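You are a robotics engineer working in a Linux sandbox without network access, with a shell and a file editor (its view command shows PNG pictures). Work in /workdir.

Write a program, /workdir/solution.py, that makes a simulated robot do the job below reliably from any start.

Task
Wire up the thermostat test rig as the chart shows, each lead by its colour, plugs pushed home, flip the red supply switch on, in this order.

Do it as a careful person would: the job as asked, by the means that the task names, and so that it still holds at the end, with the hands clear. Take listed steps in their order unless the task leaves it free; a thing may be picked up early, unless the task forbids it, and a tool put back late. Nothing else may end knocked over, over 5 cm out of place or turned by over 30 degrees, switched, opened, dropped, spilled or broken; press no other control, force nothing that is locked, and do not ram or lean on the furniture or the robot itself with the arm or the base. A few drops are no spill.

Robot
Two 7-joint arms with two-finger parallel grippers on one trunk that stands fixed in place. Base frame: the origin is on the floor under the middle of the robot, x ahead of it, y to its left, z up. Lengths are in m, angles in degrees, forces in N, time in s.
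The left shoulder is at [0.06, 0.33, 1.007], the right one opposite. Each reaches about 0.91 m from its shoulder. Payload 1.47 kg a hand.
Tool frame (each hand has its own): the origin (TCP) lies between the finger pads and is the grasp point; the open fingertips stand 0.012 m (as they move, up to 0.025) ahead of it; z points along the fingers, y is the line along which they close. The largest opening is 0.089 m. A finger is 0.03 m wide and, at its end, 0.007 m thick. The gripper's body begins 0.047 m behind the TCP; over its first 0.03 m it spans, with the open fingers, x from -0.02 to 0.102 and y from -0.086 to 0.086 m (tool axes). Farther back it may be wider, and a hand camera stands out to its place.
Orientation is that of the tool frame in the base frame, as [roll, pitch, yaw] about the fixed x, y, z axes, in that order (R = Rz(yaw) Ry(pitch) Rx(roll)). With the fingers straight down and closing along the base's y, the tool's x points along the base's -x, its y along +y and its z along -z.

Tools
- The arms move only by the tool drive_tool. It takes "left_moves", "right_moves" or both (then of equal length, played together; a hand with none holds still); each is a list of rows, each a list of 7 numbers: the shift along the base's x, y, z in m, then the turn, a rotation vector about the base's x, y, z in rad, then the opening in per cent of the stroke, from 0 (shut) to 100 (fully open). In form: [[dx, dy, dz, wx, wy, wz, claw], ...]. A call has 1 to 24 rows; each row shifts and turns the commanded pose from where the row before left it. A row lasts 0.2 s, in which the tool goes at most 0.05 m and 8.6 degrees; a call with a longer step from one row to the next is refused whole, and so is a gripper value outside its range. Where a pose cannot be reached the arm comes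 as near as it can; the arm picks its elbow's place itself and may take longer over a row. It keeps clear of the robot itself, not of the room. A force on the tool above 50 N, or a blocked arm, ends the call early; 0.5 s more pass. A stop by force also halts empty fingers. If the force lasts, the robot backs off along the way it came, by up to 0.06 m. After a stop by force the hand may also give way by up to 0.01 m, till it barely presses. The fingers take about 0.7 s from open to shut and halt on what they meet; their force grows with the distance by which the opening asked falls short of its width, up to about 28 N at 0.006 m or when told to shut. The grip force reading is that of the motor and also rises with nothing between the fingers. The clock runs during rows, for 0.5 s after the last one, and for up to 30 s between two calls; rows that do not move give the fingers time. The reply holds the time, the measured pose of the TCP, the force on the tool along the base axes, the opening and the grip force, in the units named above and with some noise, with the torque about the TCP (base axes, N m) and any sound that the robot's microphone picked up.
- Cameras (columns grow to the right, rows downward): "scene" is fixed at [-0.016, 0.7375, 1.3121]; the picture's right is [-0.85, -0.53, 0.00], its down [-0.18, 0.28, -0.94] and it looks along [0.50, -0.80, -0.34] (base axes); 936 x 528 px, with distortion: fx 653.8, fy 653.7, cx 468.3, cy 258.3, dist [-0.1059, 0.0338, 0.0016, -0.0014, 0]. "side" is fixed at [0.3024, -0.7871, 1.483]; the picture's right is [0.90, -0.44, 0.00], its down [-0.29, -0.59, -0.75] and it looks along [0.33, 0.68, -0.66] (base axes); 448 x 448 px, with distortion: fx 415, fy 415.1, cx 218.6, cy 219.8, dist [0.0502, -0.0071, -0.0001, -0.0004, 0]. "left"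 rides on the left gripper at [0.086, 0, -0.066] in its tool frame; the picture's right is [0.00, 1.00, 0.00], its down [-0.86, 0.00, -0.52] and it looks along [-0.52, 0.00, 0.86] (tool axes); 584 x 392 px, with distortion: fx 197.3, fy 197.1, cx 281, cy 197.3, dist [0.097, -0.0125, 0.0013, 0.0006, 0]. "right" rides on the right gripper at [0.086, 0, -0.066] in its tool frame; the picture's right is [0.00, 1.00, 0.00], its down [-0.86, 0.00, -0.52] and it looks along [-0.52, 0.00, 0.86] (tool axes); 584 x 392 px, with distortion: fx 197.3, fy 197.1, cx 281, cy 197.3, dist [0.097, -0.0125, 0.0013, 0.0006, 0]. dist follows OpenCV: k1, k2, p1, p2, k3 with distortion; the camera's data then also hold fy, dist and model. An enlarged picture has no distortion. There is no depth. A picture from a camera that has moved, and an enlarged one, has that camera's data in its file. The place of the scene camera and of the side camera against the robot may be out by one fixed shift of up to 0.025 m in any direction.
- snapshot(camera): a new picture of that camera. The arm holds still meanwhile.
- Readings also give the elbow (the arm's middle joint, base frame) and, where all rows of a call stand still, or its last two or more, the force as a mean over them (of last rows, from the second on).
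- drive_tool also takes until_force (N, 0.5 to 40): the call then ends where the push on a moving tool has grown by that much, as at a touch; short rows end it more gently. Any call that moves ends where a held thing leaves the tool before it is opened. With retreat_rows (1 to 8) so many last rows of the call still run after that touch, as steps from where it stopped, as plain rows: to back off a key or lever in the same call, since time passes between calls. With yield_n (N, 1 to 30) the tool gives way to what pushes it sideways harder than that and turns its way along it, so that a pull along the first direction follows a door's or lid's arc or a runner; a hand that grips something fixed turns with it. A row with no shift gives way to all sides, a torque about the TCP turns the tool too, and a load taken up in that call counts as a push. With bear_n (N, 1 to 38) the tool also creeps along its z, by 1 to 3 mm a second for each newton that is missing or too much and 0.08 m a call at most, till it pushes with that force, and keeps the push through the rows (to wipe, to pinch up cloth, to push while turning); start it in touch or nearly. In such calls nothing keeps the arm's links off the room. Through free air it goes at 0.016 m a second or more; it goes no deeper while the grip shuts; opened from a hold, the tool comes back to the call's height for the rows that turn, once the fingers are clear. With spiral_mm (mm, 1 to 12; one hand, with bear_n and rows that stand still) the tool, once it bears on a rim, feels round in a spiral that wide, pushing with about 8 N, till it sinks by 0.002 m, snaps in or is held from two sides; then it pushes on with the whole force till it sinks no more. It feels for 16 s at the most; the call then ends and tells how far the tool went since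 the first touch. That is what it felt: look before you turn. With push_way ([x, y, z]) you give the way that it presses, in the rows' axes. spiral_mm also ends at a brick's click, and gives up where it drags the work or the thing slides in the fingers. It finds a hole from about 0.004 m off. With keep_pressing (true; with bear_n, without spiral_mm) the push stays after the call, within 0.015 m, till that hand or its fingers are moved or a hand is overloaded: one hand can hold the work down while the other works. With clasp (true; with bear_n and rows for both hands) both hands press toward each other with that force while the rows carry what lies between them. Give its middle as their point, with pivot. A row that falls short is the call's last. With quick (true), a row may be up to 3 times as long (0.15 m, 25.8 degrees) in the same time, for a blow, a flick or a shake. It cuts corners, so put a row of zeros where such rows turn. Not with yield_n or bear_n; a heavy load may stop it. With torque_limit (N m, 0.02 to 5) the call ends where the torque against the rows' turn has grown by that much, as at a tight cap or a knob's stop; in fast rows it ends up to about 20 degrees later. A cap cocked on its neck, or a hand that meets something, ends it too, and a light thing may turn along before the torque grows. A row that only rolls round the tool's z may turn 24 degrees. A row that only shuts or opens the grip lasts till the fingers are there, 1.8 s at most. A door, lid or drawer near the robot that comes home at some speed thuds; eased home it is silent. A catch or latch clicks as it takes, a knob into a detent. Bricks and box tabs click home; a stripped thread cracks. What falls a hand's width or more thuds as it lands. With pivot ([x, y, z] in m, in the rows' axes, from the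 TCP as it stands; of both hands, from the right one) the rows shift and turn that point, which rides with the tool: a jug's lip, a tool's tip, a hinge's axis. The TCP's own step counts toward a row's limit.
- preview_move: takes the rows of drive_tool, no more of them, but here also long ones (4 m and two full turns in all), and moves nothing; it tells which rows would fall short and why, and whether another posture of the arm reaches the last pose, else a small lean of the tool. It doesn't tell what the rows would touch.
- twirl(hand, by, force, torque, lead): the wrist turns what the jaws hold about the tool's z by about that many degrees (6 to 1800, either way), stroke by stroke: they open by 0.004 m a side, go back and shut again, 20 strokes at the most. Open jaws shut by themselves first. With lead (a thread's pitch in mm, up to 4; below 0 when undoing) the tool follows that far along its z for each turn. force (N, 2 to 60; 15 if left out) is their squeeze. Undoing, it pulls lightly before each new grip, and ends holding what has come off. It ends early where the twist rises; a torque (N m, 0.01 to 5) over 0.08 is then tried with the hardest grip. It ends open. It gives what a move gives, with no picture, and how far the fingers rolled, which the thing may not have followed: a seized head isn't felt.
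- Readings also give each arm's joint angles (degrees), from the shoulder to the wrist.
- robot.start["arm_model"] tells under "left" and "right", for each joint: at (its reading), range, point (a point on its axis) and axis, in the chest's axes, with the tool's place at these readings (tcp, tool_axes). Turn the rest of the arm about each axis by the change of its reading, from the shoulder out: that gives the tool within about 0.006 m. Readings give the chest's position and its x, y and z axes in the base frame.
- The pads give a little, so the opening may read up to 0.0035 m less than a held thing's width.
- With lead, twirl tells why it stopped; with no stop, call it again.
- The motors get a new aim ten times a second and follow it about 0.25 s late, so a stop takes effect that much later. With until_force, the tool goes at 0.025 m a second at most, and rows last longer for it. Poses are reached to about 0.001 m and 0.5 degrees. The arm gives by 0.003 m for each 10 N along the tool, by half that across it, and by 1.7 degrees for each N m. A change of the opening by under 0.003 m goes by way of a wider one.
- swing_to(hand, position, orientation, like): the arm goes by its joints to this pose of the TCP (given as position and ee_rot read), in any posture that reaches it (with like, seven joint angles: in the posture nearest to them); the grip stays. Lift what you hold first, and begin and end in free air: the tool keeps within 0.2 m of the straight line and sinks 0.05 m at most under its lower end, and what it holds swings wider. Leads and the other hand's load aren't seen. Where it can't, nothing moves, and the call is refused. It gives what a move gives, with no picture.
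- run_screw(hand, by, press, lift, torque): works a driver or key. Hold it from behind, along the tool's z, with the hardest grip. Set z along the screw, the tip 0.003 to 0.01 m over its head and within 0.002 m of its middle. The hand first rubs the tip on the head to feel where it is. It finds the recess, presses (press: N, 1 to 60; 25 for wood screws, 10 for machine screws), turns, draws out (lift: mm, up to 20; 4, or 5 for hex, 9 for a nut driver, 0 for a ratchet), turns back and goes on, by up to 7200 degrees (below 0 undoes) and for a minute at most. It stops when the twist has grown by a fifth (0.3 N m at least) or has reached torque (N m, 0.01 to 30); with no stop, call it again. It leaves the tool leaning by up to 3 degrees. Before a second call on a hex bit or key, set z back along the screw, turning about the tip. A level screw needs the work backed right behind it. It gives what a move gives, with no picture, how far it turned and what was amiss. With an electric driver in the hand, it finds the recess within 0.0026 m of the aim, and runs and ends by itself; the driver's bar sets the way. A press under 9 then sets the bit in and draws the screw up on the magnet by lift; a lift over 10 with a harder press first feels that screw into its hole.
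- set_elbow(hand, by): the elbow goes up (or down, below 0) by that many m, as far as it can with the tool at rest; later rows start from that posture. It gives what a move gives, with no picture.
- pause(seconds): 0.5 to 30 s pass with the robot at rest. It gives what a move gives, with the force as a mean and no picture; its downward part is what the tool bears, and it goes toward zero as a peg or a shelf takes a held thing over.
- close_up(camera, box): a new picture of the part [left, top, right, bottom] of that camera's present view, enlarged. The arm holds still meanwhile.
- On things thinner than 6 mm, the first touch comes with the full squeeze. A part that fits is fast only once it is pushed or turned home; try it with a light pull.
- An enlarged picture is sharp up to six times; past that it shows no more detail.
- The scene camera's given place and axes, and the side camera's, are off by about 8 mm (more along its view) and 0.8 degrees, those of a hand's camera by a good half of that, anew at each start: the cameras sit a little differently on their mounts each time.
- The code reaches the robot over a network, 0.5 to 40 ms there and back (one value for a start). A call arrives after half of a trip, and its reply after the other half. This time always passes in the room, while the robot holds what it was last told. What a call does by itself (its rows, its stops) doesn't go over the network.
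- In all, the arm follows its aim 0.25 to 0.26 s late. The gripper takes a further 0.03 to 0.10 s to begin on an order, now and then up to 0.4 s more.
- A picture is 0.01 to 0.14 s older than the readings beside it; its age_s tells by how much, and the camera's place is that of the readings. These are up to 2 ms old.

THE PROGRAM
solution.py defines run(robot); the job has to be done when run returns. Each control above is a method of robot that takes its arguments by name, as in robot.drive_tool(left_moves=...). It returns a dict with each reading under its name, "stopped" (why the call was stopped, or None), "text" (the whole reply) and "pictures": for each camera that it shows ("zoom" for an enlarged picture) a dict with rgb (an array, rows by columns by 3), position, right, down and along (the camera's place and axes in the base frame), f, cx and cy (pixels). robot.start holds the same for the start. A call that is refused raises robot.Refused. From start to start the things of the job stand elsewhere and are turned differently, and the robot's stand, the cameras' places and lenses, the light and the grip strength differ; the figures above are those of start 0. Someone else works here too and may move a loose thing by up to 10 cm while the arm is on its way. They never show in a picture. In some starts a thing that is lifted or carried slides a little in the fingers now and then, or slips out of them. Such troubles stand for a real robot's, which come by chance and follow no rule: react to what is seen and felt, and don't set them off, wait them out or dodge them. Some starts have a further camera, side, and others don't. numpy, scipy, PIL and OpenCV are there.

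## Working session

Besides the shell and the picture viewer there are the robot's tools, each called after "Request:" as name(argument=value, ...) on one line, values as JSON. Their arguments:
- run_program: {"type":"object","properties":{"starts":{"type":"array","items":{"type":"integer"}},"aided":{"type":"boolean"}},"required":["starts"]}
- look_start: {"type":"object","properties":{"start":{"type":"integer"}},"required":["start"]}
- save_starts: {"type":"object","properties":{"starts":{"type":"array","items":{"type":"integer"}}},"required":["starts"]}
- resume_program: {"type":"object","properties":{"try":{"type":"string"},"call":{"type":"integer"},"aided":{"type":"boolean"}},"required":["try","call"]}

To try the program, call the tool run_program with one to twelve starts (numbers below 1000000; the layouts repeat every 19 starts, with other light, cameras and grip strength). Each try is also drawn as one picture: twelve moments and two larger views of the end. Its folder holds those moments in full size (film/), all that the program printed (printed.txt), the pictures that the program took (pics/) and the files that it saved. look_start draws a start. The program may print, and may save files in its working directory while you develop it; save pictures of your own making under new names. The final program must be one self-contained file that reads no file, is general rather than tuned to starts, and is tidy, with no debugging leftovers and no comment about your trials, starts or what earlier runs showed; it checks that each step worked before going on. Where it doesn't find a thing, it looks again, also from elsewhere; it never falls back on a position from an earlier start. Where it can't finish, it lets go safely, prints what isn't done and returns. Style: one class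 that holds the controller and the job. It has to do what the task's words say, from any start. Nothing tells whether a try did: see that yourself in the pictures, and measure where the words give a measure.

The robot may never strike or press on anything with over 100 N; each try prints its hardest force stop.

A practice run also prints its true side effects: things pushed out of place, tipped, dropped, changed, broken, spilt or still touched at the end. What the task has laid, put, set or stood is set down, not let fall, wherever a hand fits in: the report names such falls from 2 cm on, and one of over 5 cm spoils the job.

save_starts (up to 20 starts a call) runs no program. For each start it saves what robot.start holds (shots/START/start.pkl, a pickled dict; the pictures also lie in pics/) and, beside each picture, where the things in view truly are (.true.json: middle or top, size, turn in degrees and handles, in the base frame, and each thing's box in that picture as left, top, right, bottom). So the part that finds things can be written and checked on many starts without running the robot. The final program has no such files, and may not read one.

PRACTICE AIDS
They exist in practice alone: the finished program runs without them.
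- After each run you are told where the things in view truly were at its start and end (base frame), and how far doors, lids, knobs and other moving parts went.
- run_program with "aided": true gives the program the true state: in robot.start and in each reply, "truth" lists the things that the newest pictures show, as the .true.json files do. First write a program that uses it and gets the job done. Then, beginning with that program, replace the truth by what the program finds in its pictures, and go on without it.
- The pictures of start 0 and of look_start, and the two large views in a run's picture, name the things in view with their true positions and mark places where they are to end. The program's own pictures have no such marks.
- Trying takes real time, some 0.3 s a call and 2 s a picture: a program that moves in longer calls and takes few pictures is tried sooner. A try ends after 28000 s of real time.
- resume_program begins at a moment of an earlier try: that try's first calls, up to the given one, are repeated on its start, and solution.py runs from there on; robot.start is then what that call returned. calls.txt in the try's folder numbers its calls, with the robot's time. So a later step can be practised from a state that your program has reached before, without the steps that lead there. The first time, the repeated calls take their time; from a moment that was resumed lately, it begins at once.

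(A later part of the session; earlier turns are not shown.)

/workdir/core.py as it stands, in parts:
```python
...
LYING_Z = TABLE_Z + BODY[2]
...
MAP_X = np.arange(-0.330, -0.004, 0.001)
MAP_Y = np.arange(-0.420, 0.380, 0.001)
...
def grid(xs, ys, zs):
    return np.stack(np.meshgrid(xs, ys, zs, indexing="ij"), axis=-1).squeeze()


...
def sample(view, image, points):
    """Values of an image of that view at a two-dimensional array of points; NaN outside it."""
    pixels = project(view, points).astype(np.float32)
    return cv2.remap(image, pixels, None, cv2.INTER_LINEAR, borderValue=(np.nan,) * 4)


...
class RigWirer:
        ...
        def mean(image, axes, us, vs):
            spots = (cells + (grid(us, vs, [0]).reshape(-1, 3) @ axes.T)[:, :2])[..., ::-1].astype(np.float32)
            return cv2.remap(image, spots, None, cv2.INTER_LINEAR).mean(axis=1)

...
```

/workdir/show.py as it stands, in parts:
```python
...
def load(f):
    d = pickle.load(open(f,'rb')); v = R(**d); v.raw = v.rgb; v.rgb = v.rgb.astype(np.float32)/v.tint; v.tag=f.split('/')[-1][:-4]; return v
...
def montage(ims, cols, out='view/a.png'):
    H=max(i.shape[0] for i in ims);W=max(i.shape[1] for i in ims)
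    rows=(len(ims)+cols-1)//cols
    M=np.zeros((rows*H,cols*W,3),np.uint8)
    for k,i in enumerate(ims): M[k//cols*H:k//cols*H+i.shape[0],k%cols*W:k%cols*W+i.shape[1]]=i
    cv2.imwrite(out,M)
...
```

```bash
cd /workdir; sed -n 270,560p core.py
```

```text
        dist = picture.get("dist")
        view = Record(hand=hand, rgb=picture["rgb"].astype(np.float32) / self.tint[hand],
                      nominal_eye=self.state[f"{hand}_position"] + tool @ LENS,
                      nominal_axes=np.column_stack([picture[key] for key in ("right", "down", "along")]),
                      focal=np.array([picture["f"], picture.get("fy", picture["f"])]),
                      middle=np.array([picture["cx"], picture["cy"]]), dist=np.zeros(5) if dist is None else dist)
        return self.place_view(view, self.mount[hand], self.rig[hand])

    def look(self, hand, at=None, span=None):
        """A picture by a hand's camera: all of it, or span pixels wide about a point."""
        if at is None:
            return self.make_view(hand, self.call("snapshot", camera=hand)["pictures"][hand])
        first = self.robot.start["pictures"][hand]
        lens, pose = self.make_view(hand, first), self.pose(hand)
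        first_tool = Rotation.from_euler("xyz", self.robot.start[f"{hand}_ee_rot"], degrees=True).as_matrix()
        lens.nominal_axes = turn(self.rig[hand][3]) @ tool_axes(pose) @ first_tool.T @ lens.nominal_axes
        middle = project(self.place_view(lens, self.mount[hand], self.rig[hand]), np.asarray(at, float))
        size = np.array(first["rgb"].shape[1::-1], float)
        half = size * span / size[0] / 2
        middle = np.clip(middle, half, size - half)
        box = [int(round(edge)) for edge in (*(middle - half), *(middle + half))]
        return self.make_view(hand, self.call("close_up", camera=hand, box=box)["pictures"]["zoom"])

    def eye_pose(self, eye, yaw=0.0, pitch=0.0, lean=0.0):
        """The tool pose that puts the hand's camera at a point."""
        return np.array([*(eye - turn(yaw, pitch, lean) @ DOWN @ LENS), yaw, pitch, lean])

    def aimed_pose(self, point, distance, yaw=0.0, pitch=0.0, lean=0.0):
        """The tool pose whose camera has a point in its middle, clear of the fingers."""
        along = turn(yaw, pitch, lean) @ DOWN @ [-0.517, 0.0, 0.856]
        return self.eye_pose(point - distance * along, yaw, pitch, lean)

    # ---------------------------------------------------------------- finding the rig

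    def match_rig(self, views):
        """The rig's place (x, y, z, yaw) whose patches of colour best fit the views, and how well."""
        points = np.array([p for *ranges, _ in PATCHES for p in (
            np.array(ranges)[:, 0] + np.ptp(ranges, axis=1) * [[0, 0, 0], [1, 0.33, 1], [0, 0.67, 0.5], [1, 1, 0]])])

        def features(rgb):
            log = np.log(rgb + 15)
            mean = log.mean(axis=-1, keepdims=True)
            values = mean + 2.5 * (log - mean)
            values = values - values.mean(axis=-2, keepdims=True)
            values = values.reshape(*values.shape[:-2], -1)
            return values / (np.linalg.norm(values, axis=-1, keepdims=True) + 1.0)

        wanted = features(np.repeat([patch[3] for patch in PATCHES], 4, axis=0).astype(np.float32))
        images = [cv2.GaussianBlur(view.rgb, (0, 0), 1.2) for view in views]

        def fit(places, yaw):
            spots = (places[:, None] + points @ turn(yaw).T).astype(np.float32)
            return np.mean([features(np.nan_to_num(sample(view, image, spots), nan=120.0)) @ wanted
                            for view, image in zip(views, images)], axis=0)

        found = []
        for z, yaw in product((0.755, 0.785, 0.815), range(-20, 21, 4)):
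            places = grid(np.arange(0.48, 0.84, 0.01), np.arange(-0.36, 0.24, 0.012), [z]).reshape(-1, 3)
            scores = fit(places, yaw)
            found.append((scores.max(), [*places[scores.argmax()], yaw]))
        polished = [minimize(lambda p: -fit(p[None, :3], p[3])[0], guess, method="Nelder-Mead", options={
            "initial_simplex": np.vstack([guess, guess + np.diag([0.008, 0.008, 0.008, 2])]), "xatol": 3e-4})
            for _, guess in sorted(found, reverse=True)[:4]]
        best = min(polished, key=lambda result: result.fun)
        return best.x, -best.fun

    def find_rig(self):
        for x, y in ((0.42, 0.0), (0.46, -0.12), (0.38, 0.10)):
            self.drive({hand: [[x, y - 0.04 + 0.15 * side, 1.06, 0, 14, 0]] for hand, side in HANDS.items()})
            views = [self.look(hand) for hand in HANDS]
            place, score = self.match_rig(views)
            self.note(f"rig {np.round(place, 4)} score {score:.2f}")
            if score > 0.6:
                self.rig = {hand: place.copy() for hand in HANDS}
                return
        raise RuntimeError("the rig was not found")

    def find_rings(self, view, sockets, within):
        """Where the view shows the mouths of these sockets, as points on the rig's face."""
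        step = 0.00025
        span = np.arange(-within - 0.005, within + 0.005, step)
        inner = np.abs(span) <= within
        bright = np.log(view.rgb.mean(axis=-1) + 15)
        spokes = np.array([[0, np.cos(a), np.sin(a)] for a in np.radians(np.arange(0, 360, 15))])
        scores = {}
        for socket in sockets:
            radius = 0.0022 if "PROBE" in socket else 0.0032
            spots = grid([0], SOCKET_Y[socket] + span[inner], span[inner])
            contrast = [sample(view, bright, spots + spoke * (radius + 0.0002))
                        - sample(view, bright, spots + spoke * (radius - 0.0009)) for spoke in spokes]
            if np.isfinite(contrast).all():
                scores[socket] = (np.sort(contrast, axis=0)[:16].mean(axis=0), spots, radius)
        if not scores:
            return {}
        slack = np.ones((17, 17), np.uint8)
        together = sum(cv2.dilate(np.minimum(score, 0.4), slack) for score, _, _ in scores.values())
        plateau = cv2.dilate((together > together.max() - 0.02).astype(np.uint8), slack)
        rings = {}
        for socket, (score, spots, radius) in scores.items():
            peak = np.unravel_index(np.argmax(score * plateau), score.shape)
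            if score[peak] < 0.15:
                continue
            centre, radii = spots[peak], radius + np.linspace(-0.001, 0.0007, 35)
            for _ in range(3):
                profiles = np.exp(sample(view, bright, centre + spokes[:, None] * radii[:, None]))
                rise = np.maximum(np.nan_to_num(np.gradient(profiles, axis=1)), 0) ** 2 + 1e-9
                edges = (rise * radii).sum(axis=1) / rise.sum(axis=1)
                centre = centre + 2 * (edges - edges.mean()) @ spokes / len(spokes)
            rings[socket] = centre
        return rings

    def calibrate(self, hand):
        """Fits the camera's mount and the rig's place to the sockets as seen from several sides."""
        side = HANDS[hand]
        target = np.array([0.0, 0.075 if hand == "left" else -0.04, 0.0])
        rough, sightings = self.rig[hand].copy(), []
        prior = np.array([0.006] * 3 + [0.008] * 3 + [0.02] * 3 + [3.0])

        def errors(values):
            misses = []
            for view, sockets, pixels in sightings:
                self.place_view(view, values[:6], rough + values[6:])
                misses.append((project(view, sockets) - pixels).ravel() / view.focal[0] / 0.0006)
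            return np.concatenate(misses + [values / prior])

        stances = [(0.22, 5, 15, 0), (0.19, 45, 22, 0), (0.19, 0, 28, 0), (0.20, 5, 2, 0), (0.20, 25, 12, 20),
                   (0.20, -15, 18, -15), (0.24, 20, 20, 0), (0.24, 0, 10, 0)]
        for distance, yaw, pitch, lean in stances:
            pose = self.aimed_pose(target, distance, side * yaw, pitch, side * lean)
            if not self.reaches(hand, [pose]):
                continue
            self.move(hand, pose, rest=1)
            view = self.look(hand, target, 300)
            rings = self.find_rings(view, SOCKET_Y, 0.007 if len(sightings) > 1 else 0.016)
            if len(rings) < 3:
                continue
            sightings.append((view, np.array([[0, SOCKET_Y[socket], 0] for socket in rings]),
                              project(view, np.array(list(rings.values())))))
            fit = least_squares(errors, np.r_[self.mount[hand], self.rig[hand] - rough], loss="soft_l1", x_scale=prior)
            self.mount[hand], self.rig[hand] = fit.x[:6], rough + fit.x[6:]
            self.note(f"{hand} {len(rings)} rings mount {np.round(fit.x[:3] * 1e3, 2)} {np.round(np.degrees(fit.x[3:6]), 2)}"
                      f" rig {np.round(self.rig[hand], 4)} rms {fit.fun.std():.2f}")
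            if len(sightings) >= 6:
                break
        if len(sightings) < 3:
            raise RuntimeError(f"the {hand} camera did not find the sockets")

    # ---------------------------------------------------------------- finding plugs

    def outline(self, plug, eye):
        """Points on a plug's silhouette and the ways outward from them, in the plug's own frame."""
        eye = plug.axes.T @ (eye - plug.centre)
        inner, points, ways = BODY - ROUNDING, [], []
        for along, first, second in product(range(3), (-1, 1), (-1, 1)):
            i, j = (along + 1) % 3, (along + 2) % 3
            if (first * eye[i] > inner[i]) == (second * eye[j] > inner[j]):
                continue
            edge = np.zeros((14 if along == 0 else 8, 3))
            edge[:, along] = np.linspace(-inner[along], inner[along], len(edge))
            edge[:, i], edge[:, j] = first * inner[i], second * inner[j]
            way = unit(np.cross(edge[0] - eye, np.eye(3)[along]))
            way *= np.sign(way[i] * first + way[j] * second)
            edge += ROUNDING * way
            tail = np.outer(np.linspace(-0.034, -0.015, 12), [1, 0, 0]) - eye
            apart = np.linalg.norm(np.cross(unit(edge - eye)[:, None], tail), axis=-1).min(axis=1)
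            points += list(edge[apart > 0.0042])
            ways += [way] * int((apart > 0.0042).sum())
        return np.array(points), np.array(ways)

    def fit_plug(self, guess, views, spread, ranges=(0.003, 0.002, 0.0012, 0.001)):
        """Moves a plug's model till its outline lies on its edges in the views.

        spread tells how far the guess may be out along and about its own axes. The result's support is
        the share of the outline that is borne out, in the view where that is least.
        """
        plug = Record(**vars(guess))
        spread = np.r_[spread[:3], np.radians(spread[3:])]
        images = []
        for view in views:
            image = likeness(view.rgb, guess.colour)
            if guess.colour == "white":
                inside = guess.centre + grid(np.linspace(-0.014, 0.014, 9), [-0.003, 0, 0.003], [0.004]) @ guess.axes.T
                image = image * (2.0 / (np.nanmax(sample(view, image, inside), initial=1.0)))
            images.append(image.astype(np.float32))
        for reach in ranges:
            offsets = np.arange(-reach, reach + 1e-6, 0.0001)
            slopes, misses, seen, origin = [], [], [], []
            for number, (view, image) in enumerate(zip(views, images)):
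                points, ways = self.outline(plug, view.eye)
                lines = plug.centre + (points[:, None] + ways[:, None] * offsets[:, None]) @ plug.axes.T
                blur = max(0.00025, 0.6 * np.linalg.norm(plug.centre - view.eye) / view.focal[0]) / 0.0001
                fall = -gaussian_filter1d(np.nan_to_num(sample(view, image, lines)), blur, order=1, mode="nearest")
                best = np.argmax(fall * (1 - 0.4 * (offsets / reach) ** 2), axis=1)
                slopes.append(np.hstack([ways, np.cross(points, ways)]))
                misses.append(offsets[best])
                seen.append(fall[np.arange(len(best)), best] * blur > 0.04)
                origin.append(np.full(len(best), number))
            slopes, misses, seen, origin = map(np.concatenate, (slopes, misses, seen, origin))
            strayed = np.r_[plug.axes.T @ (plug.centre - guess.centre),
                            Rotation.from_matrix(guess.axes.T @ plug.axes).as_rotvec()]
            change, weights = np.zeros(6), seen / 0.001 ** 2
            for _ in range(8):
                normal = slopes.T @ (slopes * weights[:, None]) + np.diag(spread ** -2.0)
                change = np.linalg.solve(normal, slopes.T @ (weights * misses) - strayed / spread ** 2)
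                left = misses - slopes @ change
                weights = seen / 0.0005 ** 2 / (1 + (left / (reach / 4)) ** 2)
            plug.centre = plug.centre + plug.axes @ change[:3]
            plug.axes = plug.axes @ Rotation.from_rotvec(change[3:]).as_matrix()
        borne = seen & (np.abs(left) < 0.0006)
        plug.support = min(borne[origin == number].mean() for number in range(len(views)))
        plug.heading = np.degrees(np.arctan2(plug.axes[1, 0], plug.axes[0, 0]))
        plug.rise = np.degrees(np.arcsin(plug.axes[2, 0]))
        return plug

    def map_leads(self, view):
        """For each colour, a map of where the view shows it over the table; and where the view has data."""
        rgb = sample(view, view.rgb, grid(MAP_X, MAP_Y, [LYING_Z]))
        valid = np.isfinite(rgb).all(axis=-1)
        rgb = np.nan_to_num(rgb)
        maps = {colour: likeness(rgb, colour) for colour in COLOURS}
        bright = np.where(valid, rgb.mean(axis=-1), np.median(rgb[valid]))
        table = cv2.medianBlur(np.clip(bright, 0, 255).astype(np.uint8), 45)
        excess = maps["white"] / np.maximum(table, 0.6 * np.median(table)) - 1
        full = max(0.12, np.percentile(excess[valid & (MAP_X < -0.03)[:, None]], 99.7))
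        maps["white"] = np.clip((excess / full - 0.15) / 0.55, 0, 1).astype(np.float32)
        return maps, valid

    def spot_plugs(self, maps, colour):
        """Places and headings on the maps that look like a plug of that colour, the likeliest first."""
        own = maps[colour]
        others = np.max([maps[other] for other in COLOURS if other != colour], axis=0)
        hopeful = np.maximum(own, 0.55 * others)
        crowd = cv2.blur(own, (9, 9))
        peaks = np.argwhere((crowd > 0.6) & (crowd >= cv2.dilate(crowd, np.ones((5, 5), np.uint8))))
        if not len(peaks):
            return []
        nearby = cv2.dilate(((crowd > 0.6)).astype(np.uint8), np.ones((9, 9), np.uint8))
        cells = np.argwhere(nearby[::2, ::2])[:, None] * 2.0

        def mean(image, axes, us, vs):
            spots = (cells + (grid(us, vs, [0]).reshape(-1, 3) @ axes.T)[:, :2])[..., ::-1].astype(np.float32)
            return cv2.remap(image, spots, None, cv2.INTER_LINEAR).mean(axis=1)

        cells = cells[np.argsort(-crowd[tuple(cells[:, 0].astype(int).T)])[:4000]]
        headings, scores = np.arange(-180, 180, 7.5), []
        for heading in headings:
            axes = turn(heading)
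            scores.append(mean(hopeful, axes, np.linspace(-13, 13, 9), [-4.5, -2, 2, 4.5])
                          - 0.7 * mean(own, axes, np.linspace(-15, 15, 7), [-12, -10, 10, 12])
                          - 0.5 * mean(own, axes, [20, 23, 27, 32], [-4, 0, 4])
                          - 0.3 * mean(own, axes, [-21, -24], [-7, 7])
                          + 0.4 * mean(hopeful, axes, [-19, -22, -25, -29], [-1, 1]))
        scores, found = np.array(scores), []
        while len(found) < 4 and scores.max() > 0.75:
            way, cell = np.unravel_index(scores.argmax(), scores.shape)
            row, column = cells[cell, 0].astype(int)
            found.append(Record(colour=colour, centre=np.array([MAP_X[row], MAP_Y[column], LYING_Z]),
                                axes=turn(headings[way]), score=scores.max()))
            scores[:, np.linalg.norm(cells[:, 0] - cells[cell, 0], axis=1) < 16] = 0
        return found

    def is_plugged(self, plug, view):
        """Whether what the view shows there is a plug that sits in a socket."""
        ray = plug.centre - view.eye
        lifted = view.eye + ray * view.eye[2] / -ray[2]
        return any(colour == plug.colour and lifted[0] > -0.045 and abs(lifted[1] - SOCKET_Y[socket]) < 0.012
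                   for socket, colour in self.filled.items())

    def survey(self, attempt=0):
        """Looks down on the table with both hands. Returns the loose plugs, each with what lies round it."""
        x, y, z = [(-0.22, 0.0, 0.245), (-0.17, 0.04, 0.22), (-0.27, -0.04, 0.27), (-0.19, -0.05, 0.20)][attempt % 4]
        eyes = {"left": np.array([x, y + 0.16, z]), "right": np.array([x, y - 0.20, z])}
        self.gap = {hand: STROKE for hand in HANDS}
        self.drive({hand: [self.eye_pose(eye, 8.0 * HANDS[hand])] for hand, eye in eyes.items()})
        plugs = []
        for hand, eye in eyes.items():
            view = self.look(hand, [x + 0.05, eye[1], LYING_Z], 360)
            table = sample(view, view.rgb, grid(MAP_X[90:300:5], eye[1] + np.linspace(-0.1, 0.1, 40), [TABLE_Z]))
            cast = np.nanmedian(table / table.mean(axis=-1, keepdims=True), axis=(0, 1))
            view.rgb /= cast
            self.tint[hand] = self.tint[hand] * cast
            maps, valid = self.map_leads(view)
            for colour in COLOURS:
                for guess in self.spot_plugs(maps, colour):
                    if self.is_plugged(guess, view):
                        continue
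                    plug = self.fit_plug(guess, [view], [0.004, 0.004, 0.0007, 3, 2, 10])
                    plug.view, plug.maps = view, maps
                    plug.merit = plug.score + plug.support - 1.5 * abs(plug.centre[1] - eye[1])
                    if plug.support > 0.3:
                        plugs.append(plug)
```

```bash
cd /workdir; python3 - <<'E'
import cv2, numpy as np
from show import load, montage
ims=[]
for r in ('008_start10','008_start13'):
    for n in ('v016_run','v017_run','v026_run','v027_run'):
        v=load(f'runs/{r}/{n}.pkl'); im=np.ascontiguousarray(v.raw[::-1,::-1,::-1]); print(n, im.shape, v.eye.round(3), v.focal)
        ims.append(cv2.resize(im,None,fx=0.8,fy=0.8,interpolation=cv2.INTER_AREA))
montage(ims,2)
E
```

```text
v016_run (391, 584, 3) [-0.253 -0.019  0.363] [389.9 389.9]
v017_run (391, 584, 3) [-0.253 -0.019  0.363] [390.4 390.4]
v026_run (391, 584, 3) [-0.254 -0.016  0.365] [390.4 390.4]
v027_run (391, 584, 3) [-0.254 -0.016  0.365] [390.3 390.3]
v016_run (391, 584, 3) [-0.254 -0.026  0.364] [386.7 386.7]
v017_run (391, 584, 3) [-0.254 -0.026  0.364] [389.2 389.2]
v026_run (391, 584, 3) [-0.255 -0.026  0.364] [386.6 386.6]
v027_run (391, 584, 3) [-0.255 -0.026  0.364] [389.5 389.5]
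```

View /workdir/view/a.png

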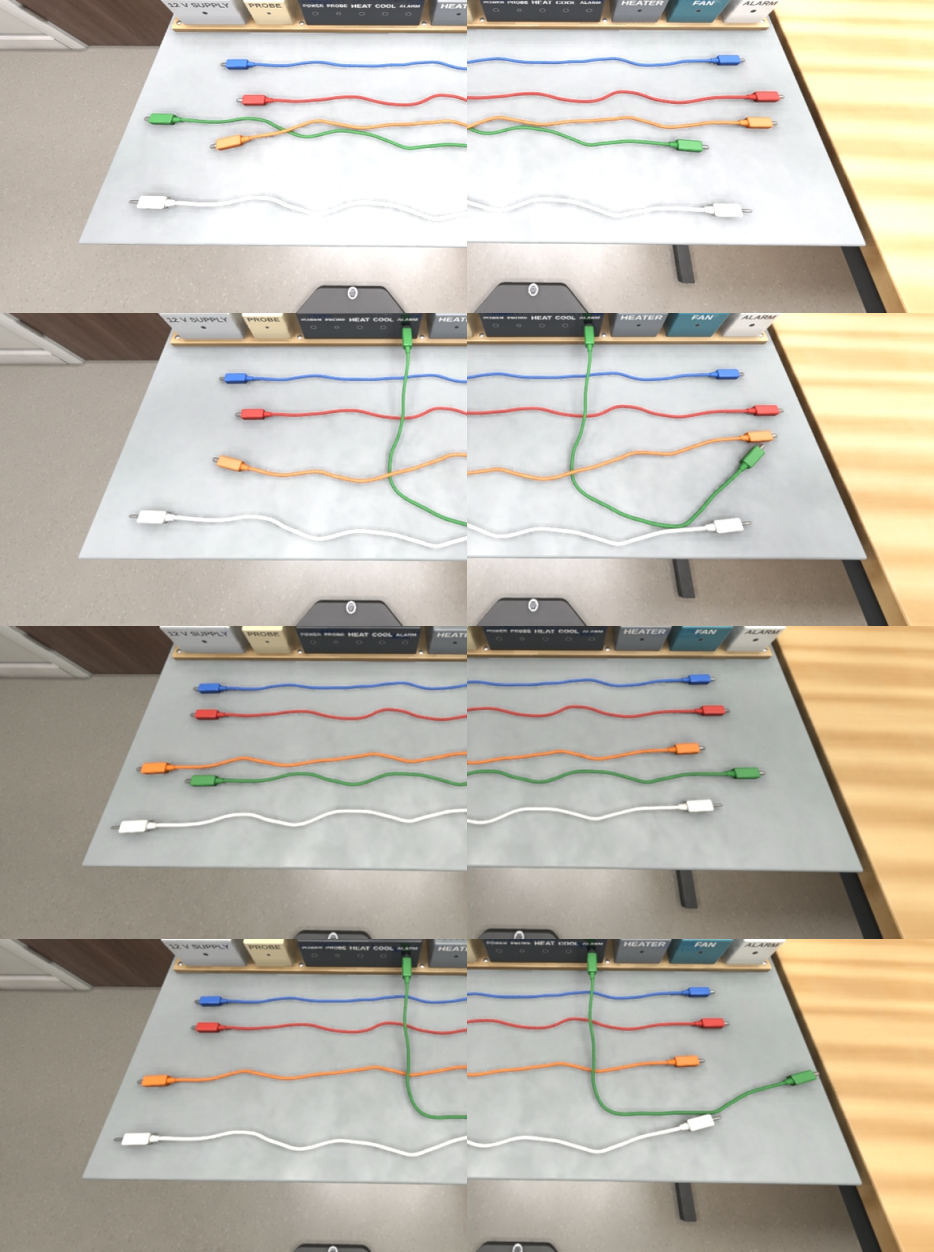

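```bash
cd /workdir; grep -n "seating\|pushed\|plug to" runs/007_start1/printed.txt | cut -c1-170; cat > t5.py <<'E'
import cv2, numpy as np, core
from core import *
from show import load, montage
ims=[]
for r,a,b in (('008_start10','v016_run','v017_run'),('008_start10','v026_run','v027_run'),('008_start13','v026_run','v027_run')):
    vs=[load(f'runs/{r}/{n}.pkl') for n in (a,b)]
    G=grid(MAP_X,MAP_Y,[LYING_Z])
    rg=[sample(v,v.raw.astype(np.float32),G) for v in vs]
    rgb=np.where((MAP_Y>vs[0].eye[1])[None,:,None],rg[0],rg[1]); rgb=np.nan_to_num(rgb)
    ims.append(np.clip(rgb,0,255).astype(np.uint8)[::-1,::-1,::-1])
    g=rgb.mean(-1)
    th=cv2.morphologyEx(cv2.GaussianBlur(g,(0,0),0.7),cv2.MORPH_TOPHAT,cv2.getStructuringElement(cv2.MORPH_ELLIPSE,(21,21)))
    ims.append(cv2.cvtColor(np.clip(th*6,0,255).astype(np.uint8)[::-1,::-1],cv2.COLOR_GRAY2BGR))
    print(np.round(g[80:125,400]))
montage(ims,2)
E
python3 t5.py
```

```text
44:[  48.9 s] orange plug to HEATER with the right hand namespace(pitch=5, gap=0.018, lift=0.001, lean=15, nose=0.004, pose=array([ -0.04922628,  -0.19256176,  -0.0155398
54:[  68.1 s] pushed: gap 3.2 off [0.6 1.3] F [-0.3, 0.0, 0.2] stopped in row 9 (right hand): the held thing left the tool; the commanded pose is now the measured one
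58:[  74.4 s] pushed: gap -5.1 off [0.4 0. ] F [-2.6, 1.0, 0.7] None
59:   pic v021_seating
60:[  77.7 s] seating [3.2 1.  0.1] support 0.26
74:[  85.5 s] orange plug to thermostat HEAT with the left hand namespace(pitch=5, gap=0.023, lift=0.001, lean=-3, nose=0.004, pose=array([-0.06472996,  0.22252687, -0.01
84:[ 109.2 s] pushed: gap 0.1 off [-0.8 -0.3] F [-1.1, 0.9, 1.0] stopped in row 19 (left hand): the force on the tool changed by as much as was asked; the commanded pose 
85:   pic v027_seating
86:[ 112.7 s] seating [1.  0.2 0. ] support 1.00
99:[ 119.5 s] blue plug to thermostat COOL with the left hand namespace(pitch=5, gap=0.023, lift=0.001, lean=0, nose=0.004, pose=array([-0.07704967,  0.12618101, -0.01878
109:[ 145.1 s] pushed: gap 0.2 off [-0.6 -0.5] F [-1.2, -0.4, 0.6] stopped in row 19 (left hand): the force on the tool changed by as much as was asked; the commanded pos
110:   pic v033_seating
111:[ 148.6 s] seating [ 1.1  0.1 -0. ] support 1.00
123:[ 155.9 s] green plug to thermostat ALARM with the left hand namespace(pitch=11, gap=0.023, lift=0.001, lean=0, nose=0.004, pose=array([-0.16357276,  0.15806594, -0.0
133:[ 180.2 s] pushed: gap -0.4 off [-0.7  0.3] F [-0.8, -0.3, 0.3] stopped in row 19 (left hand): the force on the tool changed by as much as was asked; the commanded po
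135:   pic v039_seating
136:[ 183.5 s] seating [ 0.7  0.1 -0. ] support 0.96
147:[ 191.8 s] white plug to PROBE with the left hand namespace(pitch=5, gap=0.023, lift=0.001, lean=0, nose=0.004, pose=array([-0.20076414,  0.23663299, -0.0187878 , 75.
157:[ 216.5 s] pushed: gap -0.6 off [-0.4 -0.6] F [-1.7, -2.7, 0.1] stopped in row 23 (left hand): the force on the tool changed by as much as was asked; the commanded po
158:   pic v045_seating
159:[ 220.1 s] seating [-0.2  0.   0. ] support 0.96
169:[ 226.9 s] white plug to thermostat PROBE with the right hand namespace(pitch=5, gap=0.023, lift=0.001, lean=0, nose=0.004, pose=array([ -0.21827024,  -0.20040238,  -
179:[ 248.3 s] pushed: gap -0.6 off [-0.2  0. ] F [-12.6, -3.6, 4.7] None
180:   pic v051_seating
181:[ 252.1 s] seating [ 0.3 -0.1  0. ] support 1.00
190:[ 260.2 s] orange plug to HEATER with the right hand namespace(pitch=26, gap=0.023, lift=0.001, lean=-3, nose=0.004, pose=array([-0.03214456, -0.14075886, -0.01502617
200:[ 282.6 s] pushed: gap -2.7 off [ 0.  -0.9] F [-8.8, -1.5, 1.1] None
201:   pic v057_seating
202:[ 286.9 s] seating [1.1 0.2 0. ] support 1.00
210:[ 294.1 s] red plug to 12 V SUPPLY with the left hand namespace(pitch=5, gap=0.023, lift=0.001, lean=0, nose=0.004, pose=array([-0.09976117,  0.2388121 , -0.0187878 ,
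220:[ 317.6 s] pushed: gap -0.0 off [-0.6 -0.1] F [-1.0, -0.1, -0.7] stopped in row 17 (left hand): the force on the tool changed by as much as was asked; the commanded p
221:   pic v063_seating
222:[ 321.1 s] seating [ 0.7  0.1 -0. ] support 0.96
229:[ 328.3 s] blue plug to FAN with the right hand namespace(pitch=5, gap=0.023, lift=0.001, lean=0, nose=0.004, pose=array([ -0.17365265,  -0.34223407,  -0.0187878 , -7
244:[ 354.4 s] pushed: gap 0.7 off [ 1.2 -0.3] F [-2.0, -2.5, -0.2] stopped in row 22 (right hand): the force on the tool changed by as much as was asked; the commanded p
246:   pic v069_seating
247:[ 358.1 s] seating [ 0.2  1.1 -0. ] support 1.00
253:[ 366.0 s] green plug to ALARM with the right hand namespace(pitch=5, gap=0.023, lift=0.0053, lean=0, nose=0.004, pose=array([ -0.25344591,  -0.27238552,  -0.0144878 
263:[ 389.6 s] pushed: gap -0.8 off [-0.3 -0.4] F [-11.8, 0.3, 1.4] None
264:   pic v075_seating
265:[ 393.8 s] seating [ 0.4  0.2 -0. ] support 0.94
270:[ 401.4 s] red plug to thermostat POWER with the right hand namespace(pitch=5, gap=0.018, lift=0.001, lean=3, nose=0.004, pose=array([ -0.1043333 ,  -0.13722498,  -0.
279:[ 414.3 s] red plug to thermostat POWER with the right hand namespace(pitch=11, gap=0.018, lift=0.001, lean=0, nose=0.004, pose=array([ -0.10189088,  -0.13535798,  -0
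288:[ 428.2 s] red plug to thermostat POWER with the right hand namespace(pitch=11, gap=0.018, lift=0.001, lean=0, nose=0.004, pose=array([ -0.10270537,  -0.13540729,  -0
[255. 255. 255. 255. 255. 255. 255. 255. 254. 253. 250. 245. 241. 235.
 230. 235. 255. 255. 255. 250. 229. 236. 239. 247. 251. 252. 253. 253.
 254. 254. 254. 254. 255. 253. 255. 255. 255. 255. 255. 254. 253. 254.
 253. 253. 254.]
[242. 255. 255. 244. 214. 224. 227. 231. 234. 236. 238. 238. 238. 238.
 238. 239. 239. 238. 238. 239. 240. 239. 239. 238. 238. 238. 239. 241.
 242. 241. 242. 242. 241. 241. 241. 239. 239. 239. 238. 237. 235. 234.
 232. 233. 233.]
[206. 206. 206. 205. 205. 203. 201. 200. 192. 185. 181. 176. 195. 243.
 254. 251. 210. 182. 184. 189. 194. 199. 200. 201. 200. 199. 200. 201.
 202. 203. 205. 204. 205. 204. 204. 203. 204. 204. 204. 203. 202. 200.
 200. 202. 202.]
```

View /workdir/view/a.png

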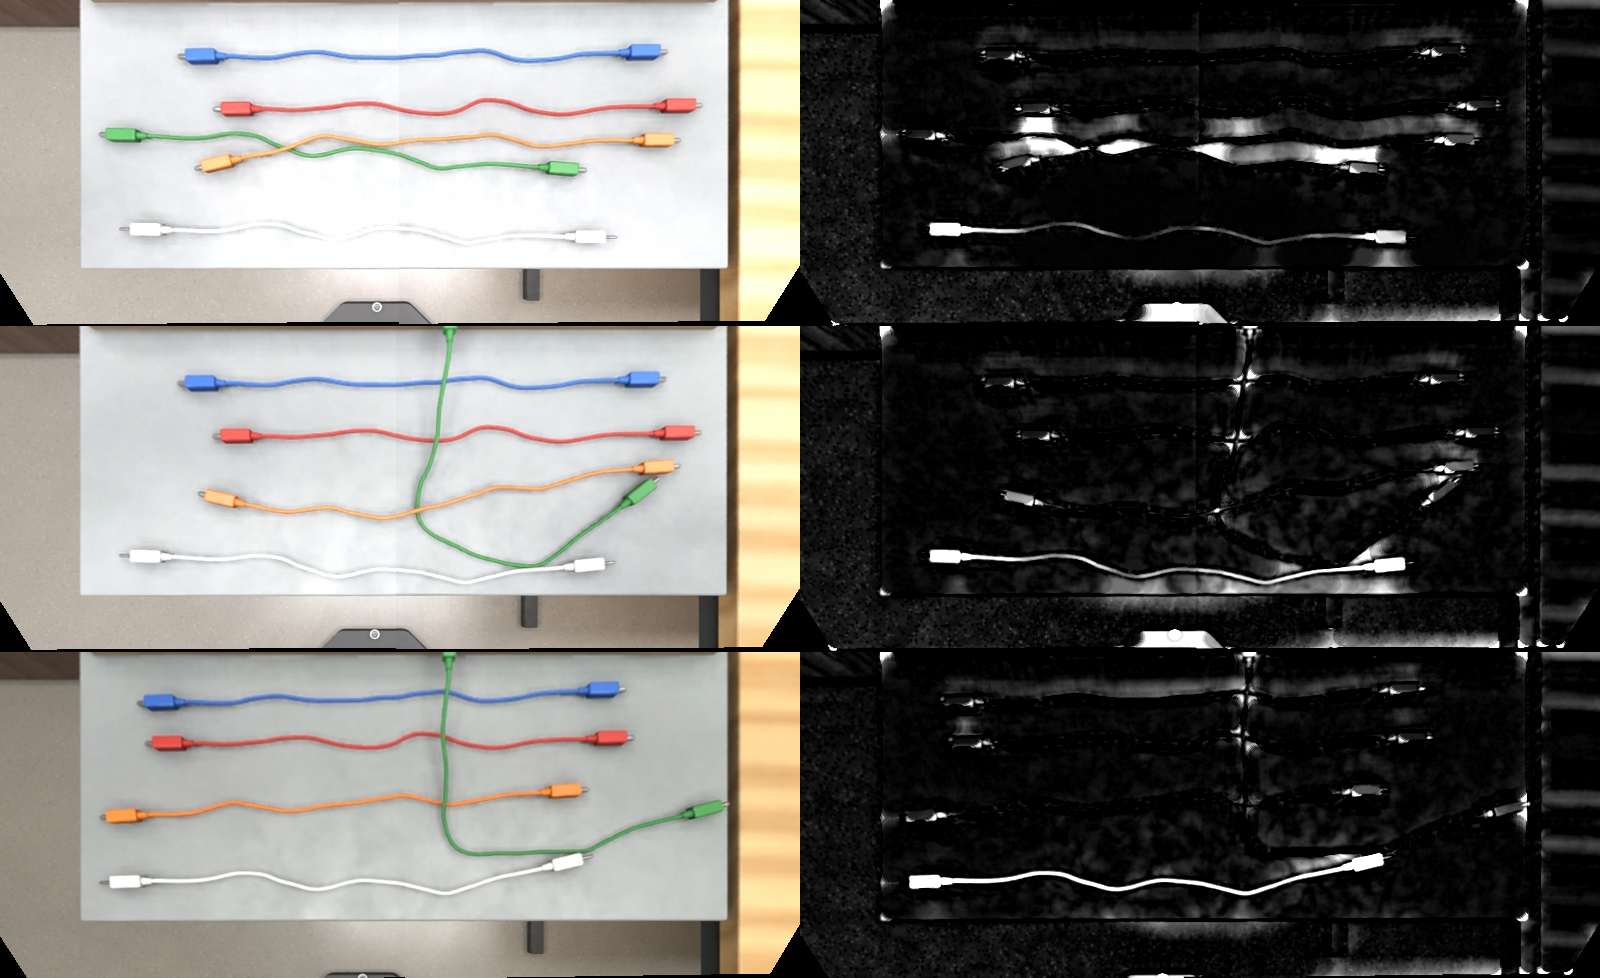

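```bash
cd /workdir; ls shots/0 shots/0/pics; python3 - <<'E'
import cv2, glob, json, numpy as np
from show import montage
ims=[]
for s in (0,2,5,7,9,12,15,16,18):
    f=glob.glob(f'shots/{s}/pics/*scene.png')[0]
    im=cv2.resize(cv2.imread(f),None,fx=0.55,fy=0.55,interpolation=cv2.INTER_AREA); cv2.putText(im,str(s),(5,20),0,0.7,(0,255,255),2); ims.append(im)
montage(ims,3)
d=json.load(open(glob.glob('shots/0/pics/*scene.true.json')[0])); print(str(d)[:1800])
E
```

```text
shots/0:
pics
start.pkl

shots/0/pics:
000_left.json
000_left.png
000_left.true.json
000_right.json
000_right.png
000_right.true.json
000_scene.json
000_scene.png
000_scene.true.json
000_side.json
000_side.png
000_side.true.json
{'time_s': 0.0, 'things': [{'name': 'red lead', 'centre': [0.625, -0.165, 0.743], 'corners': [[0.617, -0.363, 0.746], [0.617, -0.363, 0.746], [0.633, 0.032, 0.746], [0.633, 0.032, 0.746]], 'top_z': 0.746, 'box': [362, 297, 492, 373]}, {'name': 'red plug', 'centre': [0.634, 0.055, 0.746], 'size': [0.012, 0.012, 0.048], 'yaw': 93.0, 'tilt': 90, 'foot_top_z': [0.74, 0.752], 'box': [341, 370, 363, 385]}, {'name': 'red plug', 'centre': [0.616, -0.386, 0.746], 'size': [0.012, 0.012, 0.048], 'yaw': 111.0, 'tilt': 90, 'foot_top_z': [0.74, 0.752], 'box': [490, 289, 503, 299]}, {'name': 'white lead', 'centre': [0.491, -0.255, 0.743], 'corners': [[0.489, -0.057, 0.746], [0.491, -0.453, 0.746], [0.491, -0.453, 0.746], [0.489, -0.057, 0.746]], 'top_z': 0.746, 'box': [464, 296, 564, 374]}, {'name': 'white plug', 'centre': [0.489, -0.033, 0.746], 'size': [0.012, 0.012, 0.053], 'yaw': 104.0, 'tilt': 90, 'foot_top_z': [0.74, 0.752], 'box': [446, 372, 465, 388]}, {'name': 'white plug', 'centre': [0.491, -0.477, 0.746], 'size': [0.012, 0.012, 0.053], 'yaw': 96.0, 'tilt': 90, 'foot_top_z': [0.74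, 0.752], 'box': [562, 288, 573, 298]}, {'name': 'orange lead', 'centre': [0.585, -0.162, 0.743], 'corners': [[0.574, -0.36, 0.746], [0.574, -0.36, 0.746], [0.595, 0.036, 0.746], [0.595, 0.036, 0.746]], 'top_z': 0.746, 'box': [379, 301, 509, 380]}, {'name': 'orange plug', 'centre': [0.596, 0.058, 0.746], 'size': [0.012, 0.012, 0.048], 'yaw': 123.0, 'tilt': 90, 'foot_top_z': [0.74, 0.752], 'box': [357, 378, 380, 393]}, {'name': 'orange plug', 'centre': [0.573, -0.382, 0.746], 'size': [0.012, 0.012, 0.048], 'yaw': 107.0, 'tilt': 90, 'foot_top_z': [0.74, 0.752], 'box': [507, 293, 520, 304]}, {'name': 'blue lead', 'centre': [0.676, -0.241, 0.743], 'corners': [[0.67, -0.043, 0.746], [0.681, -0.439, 0.746
```

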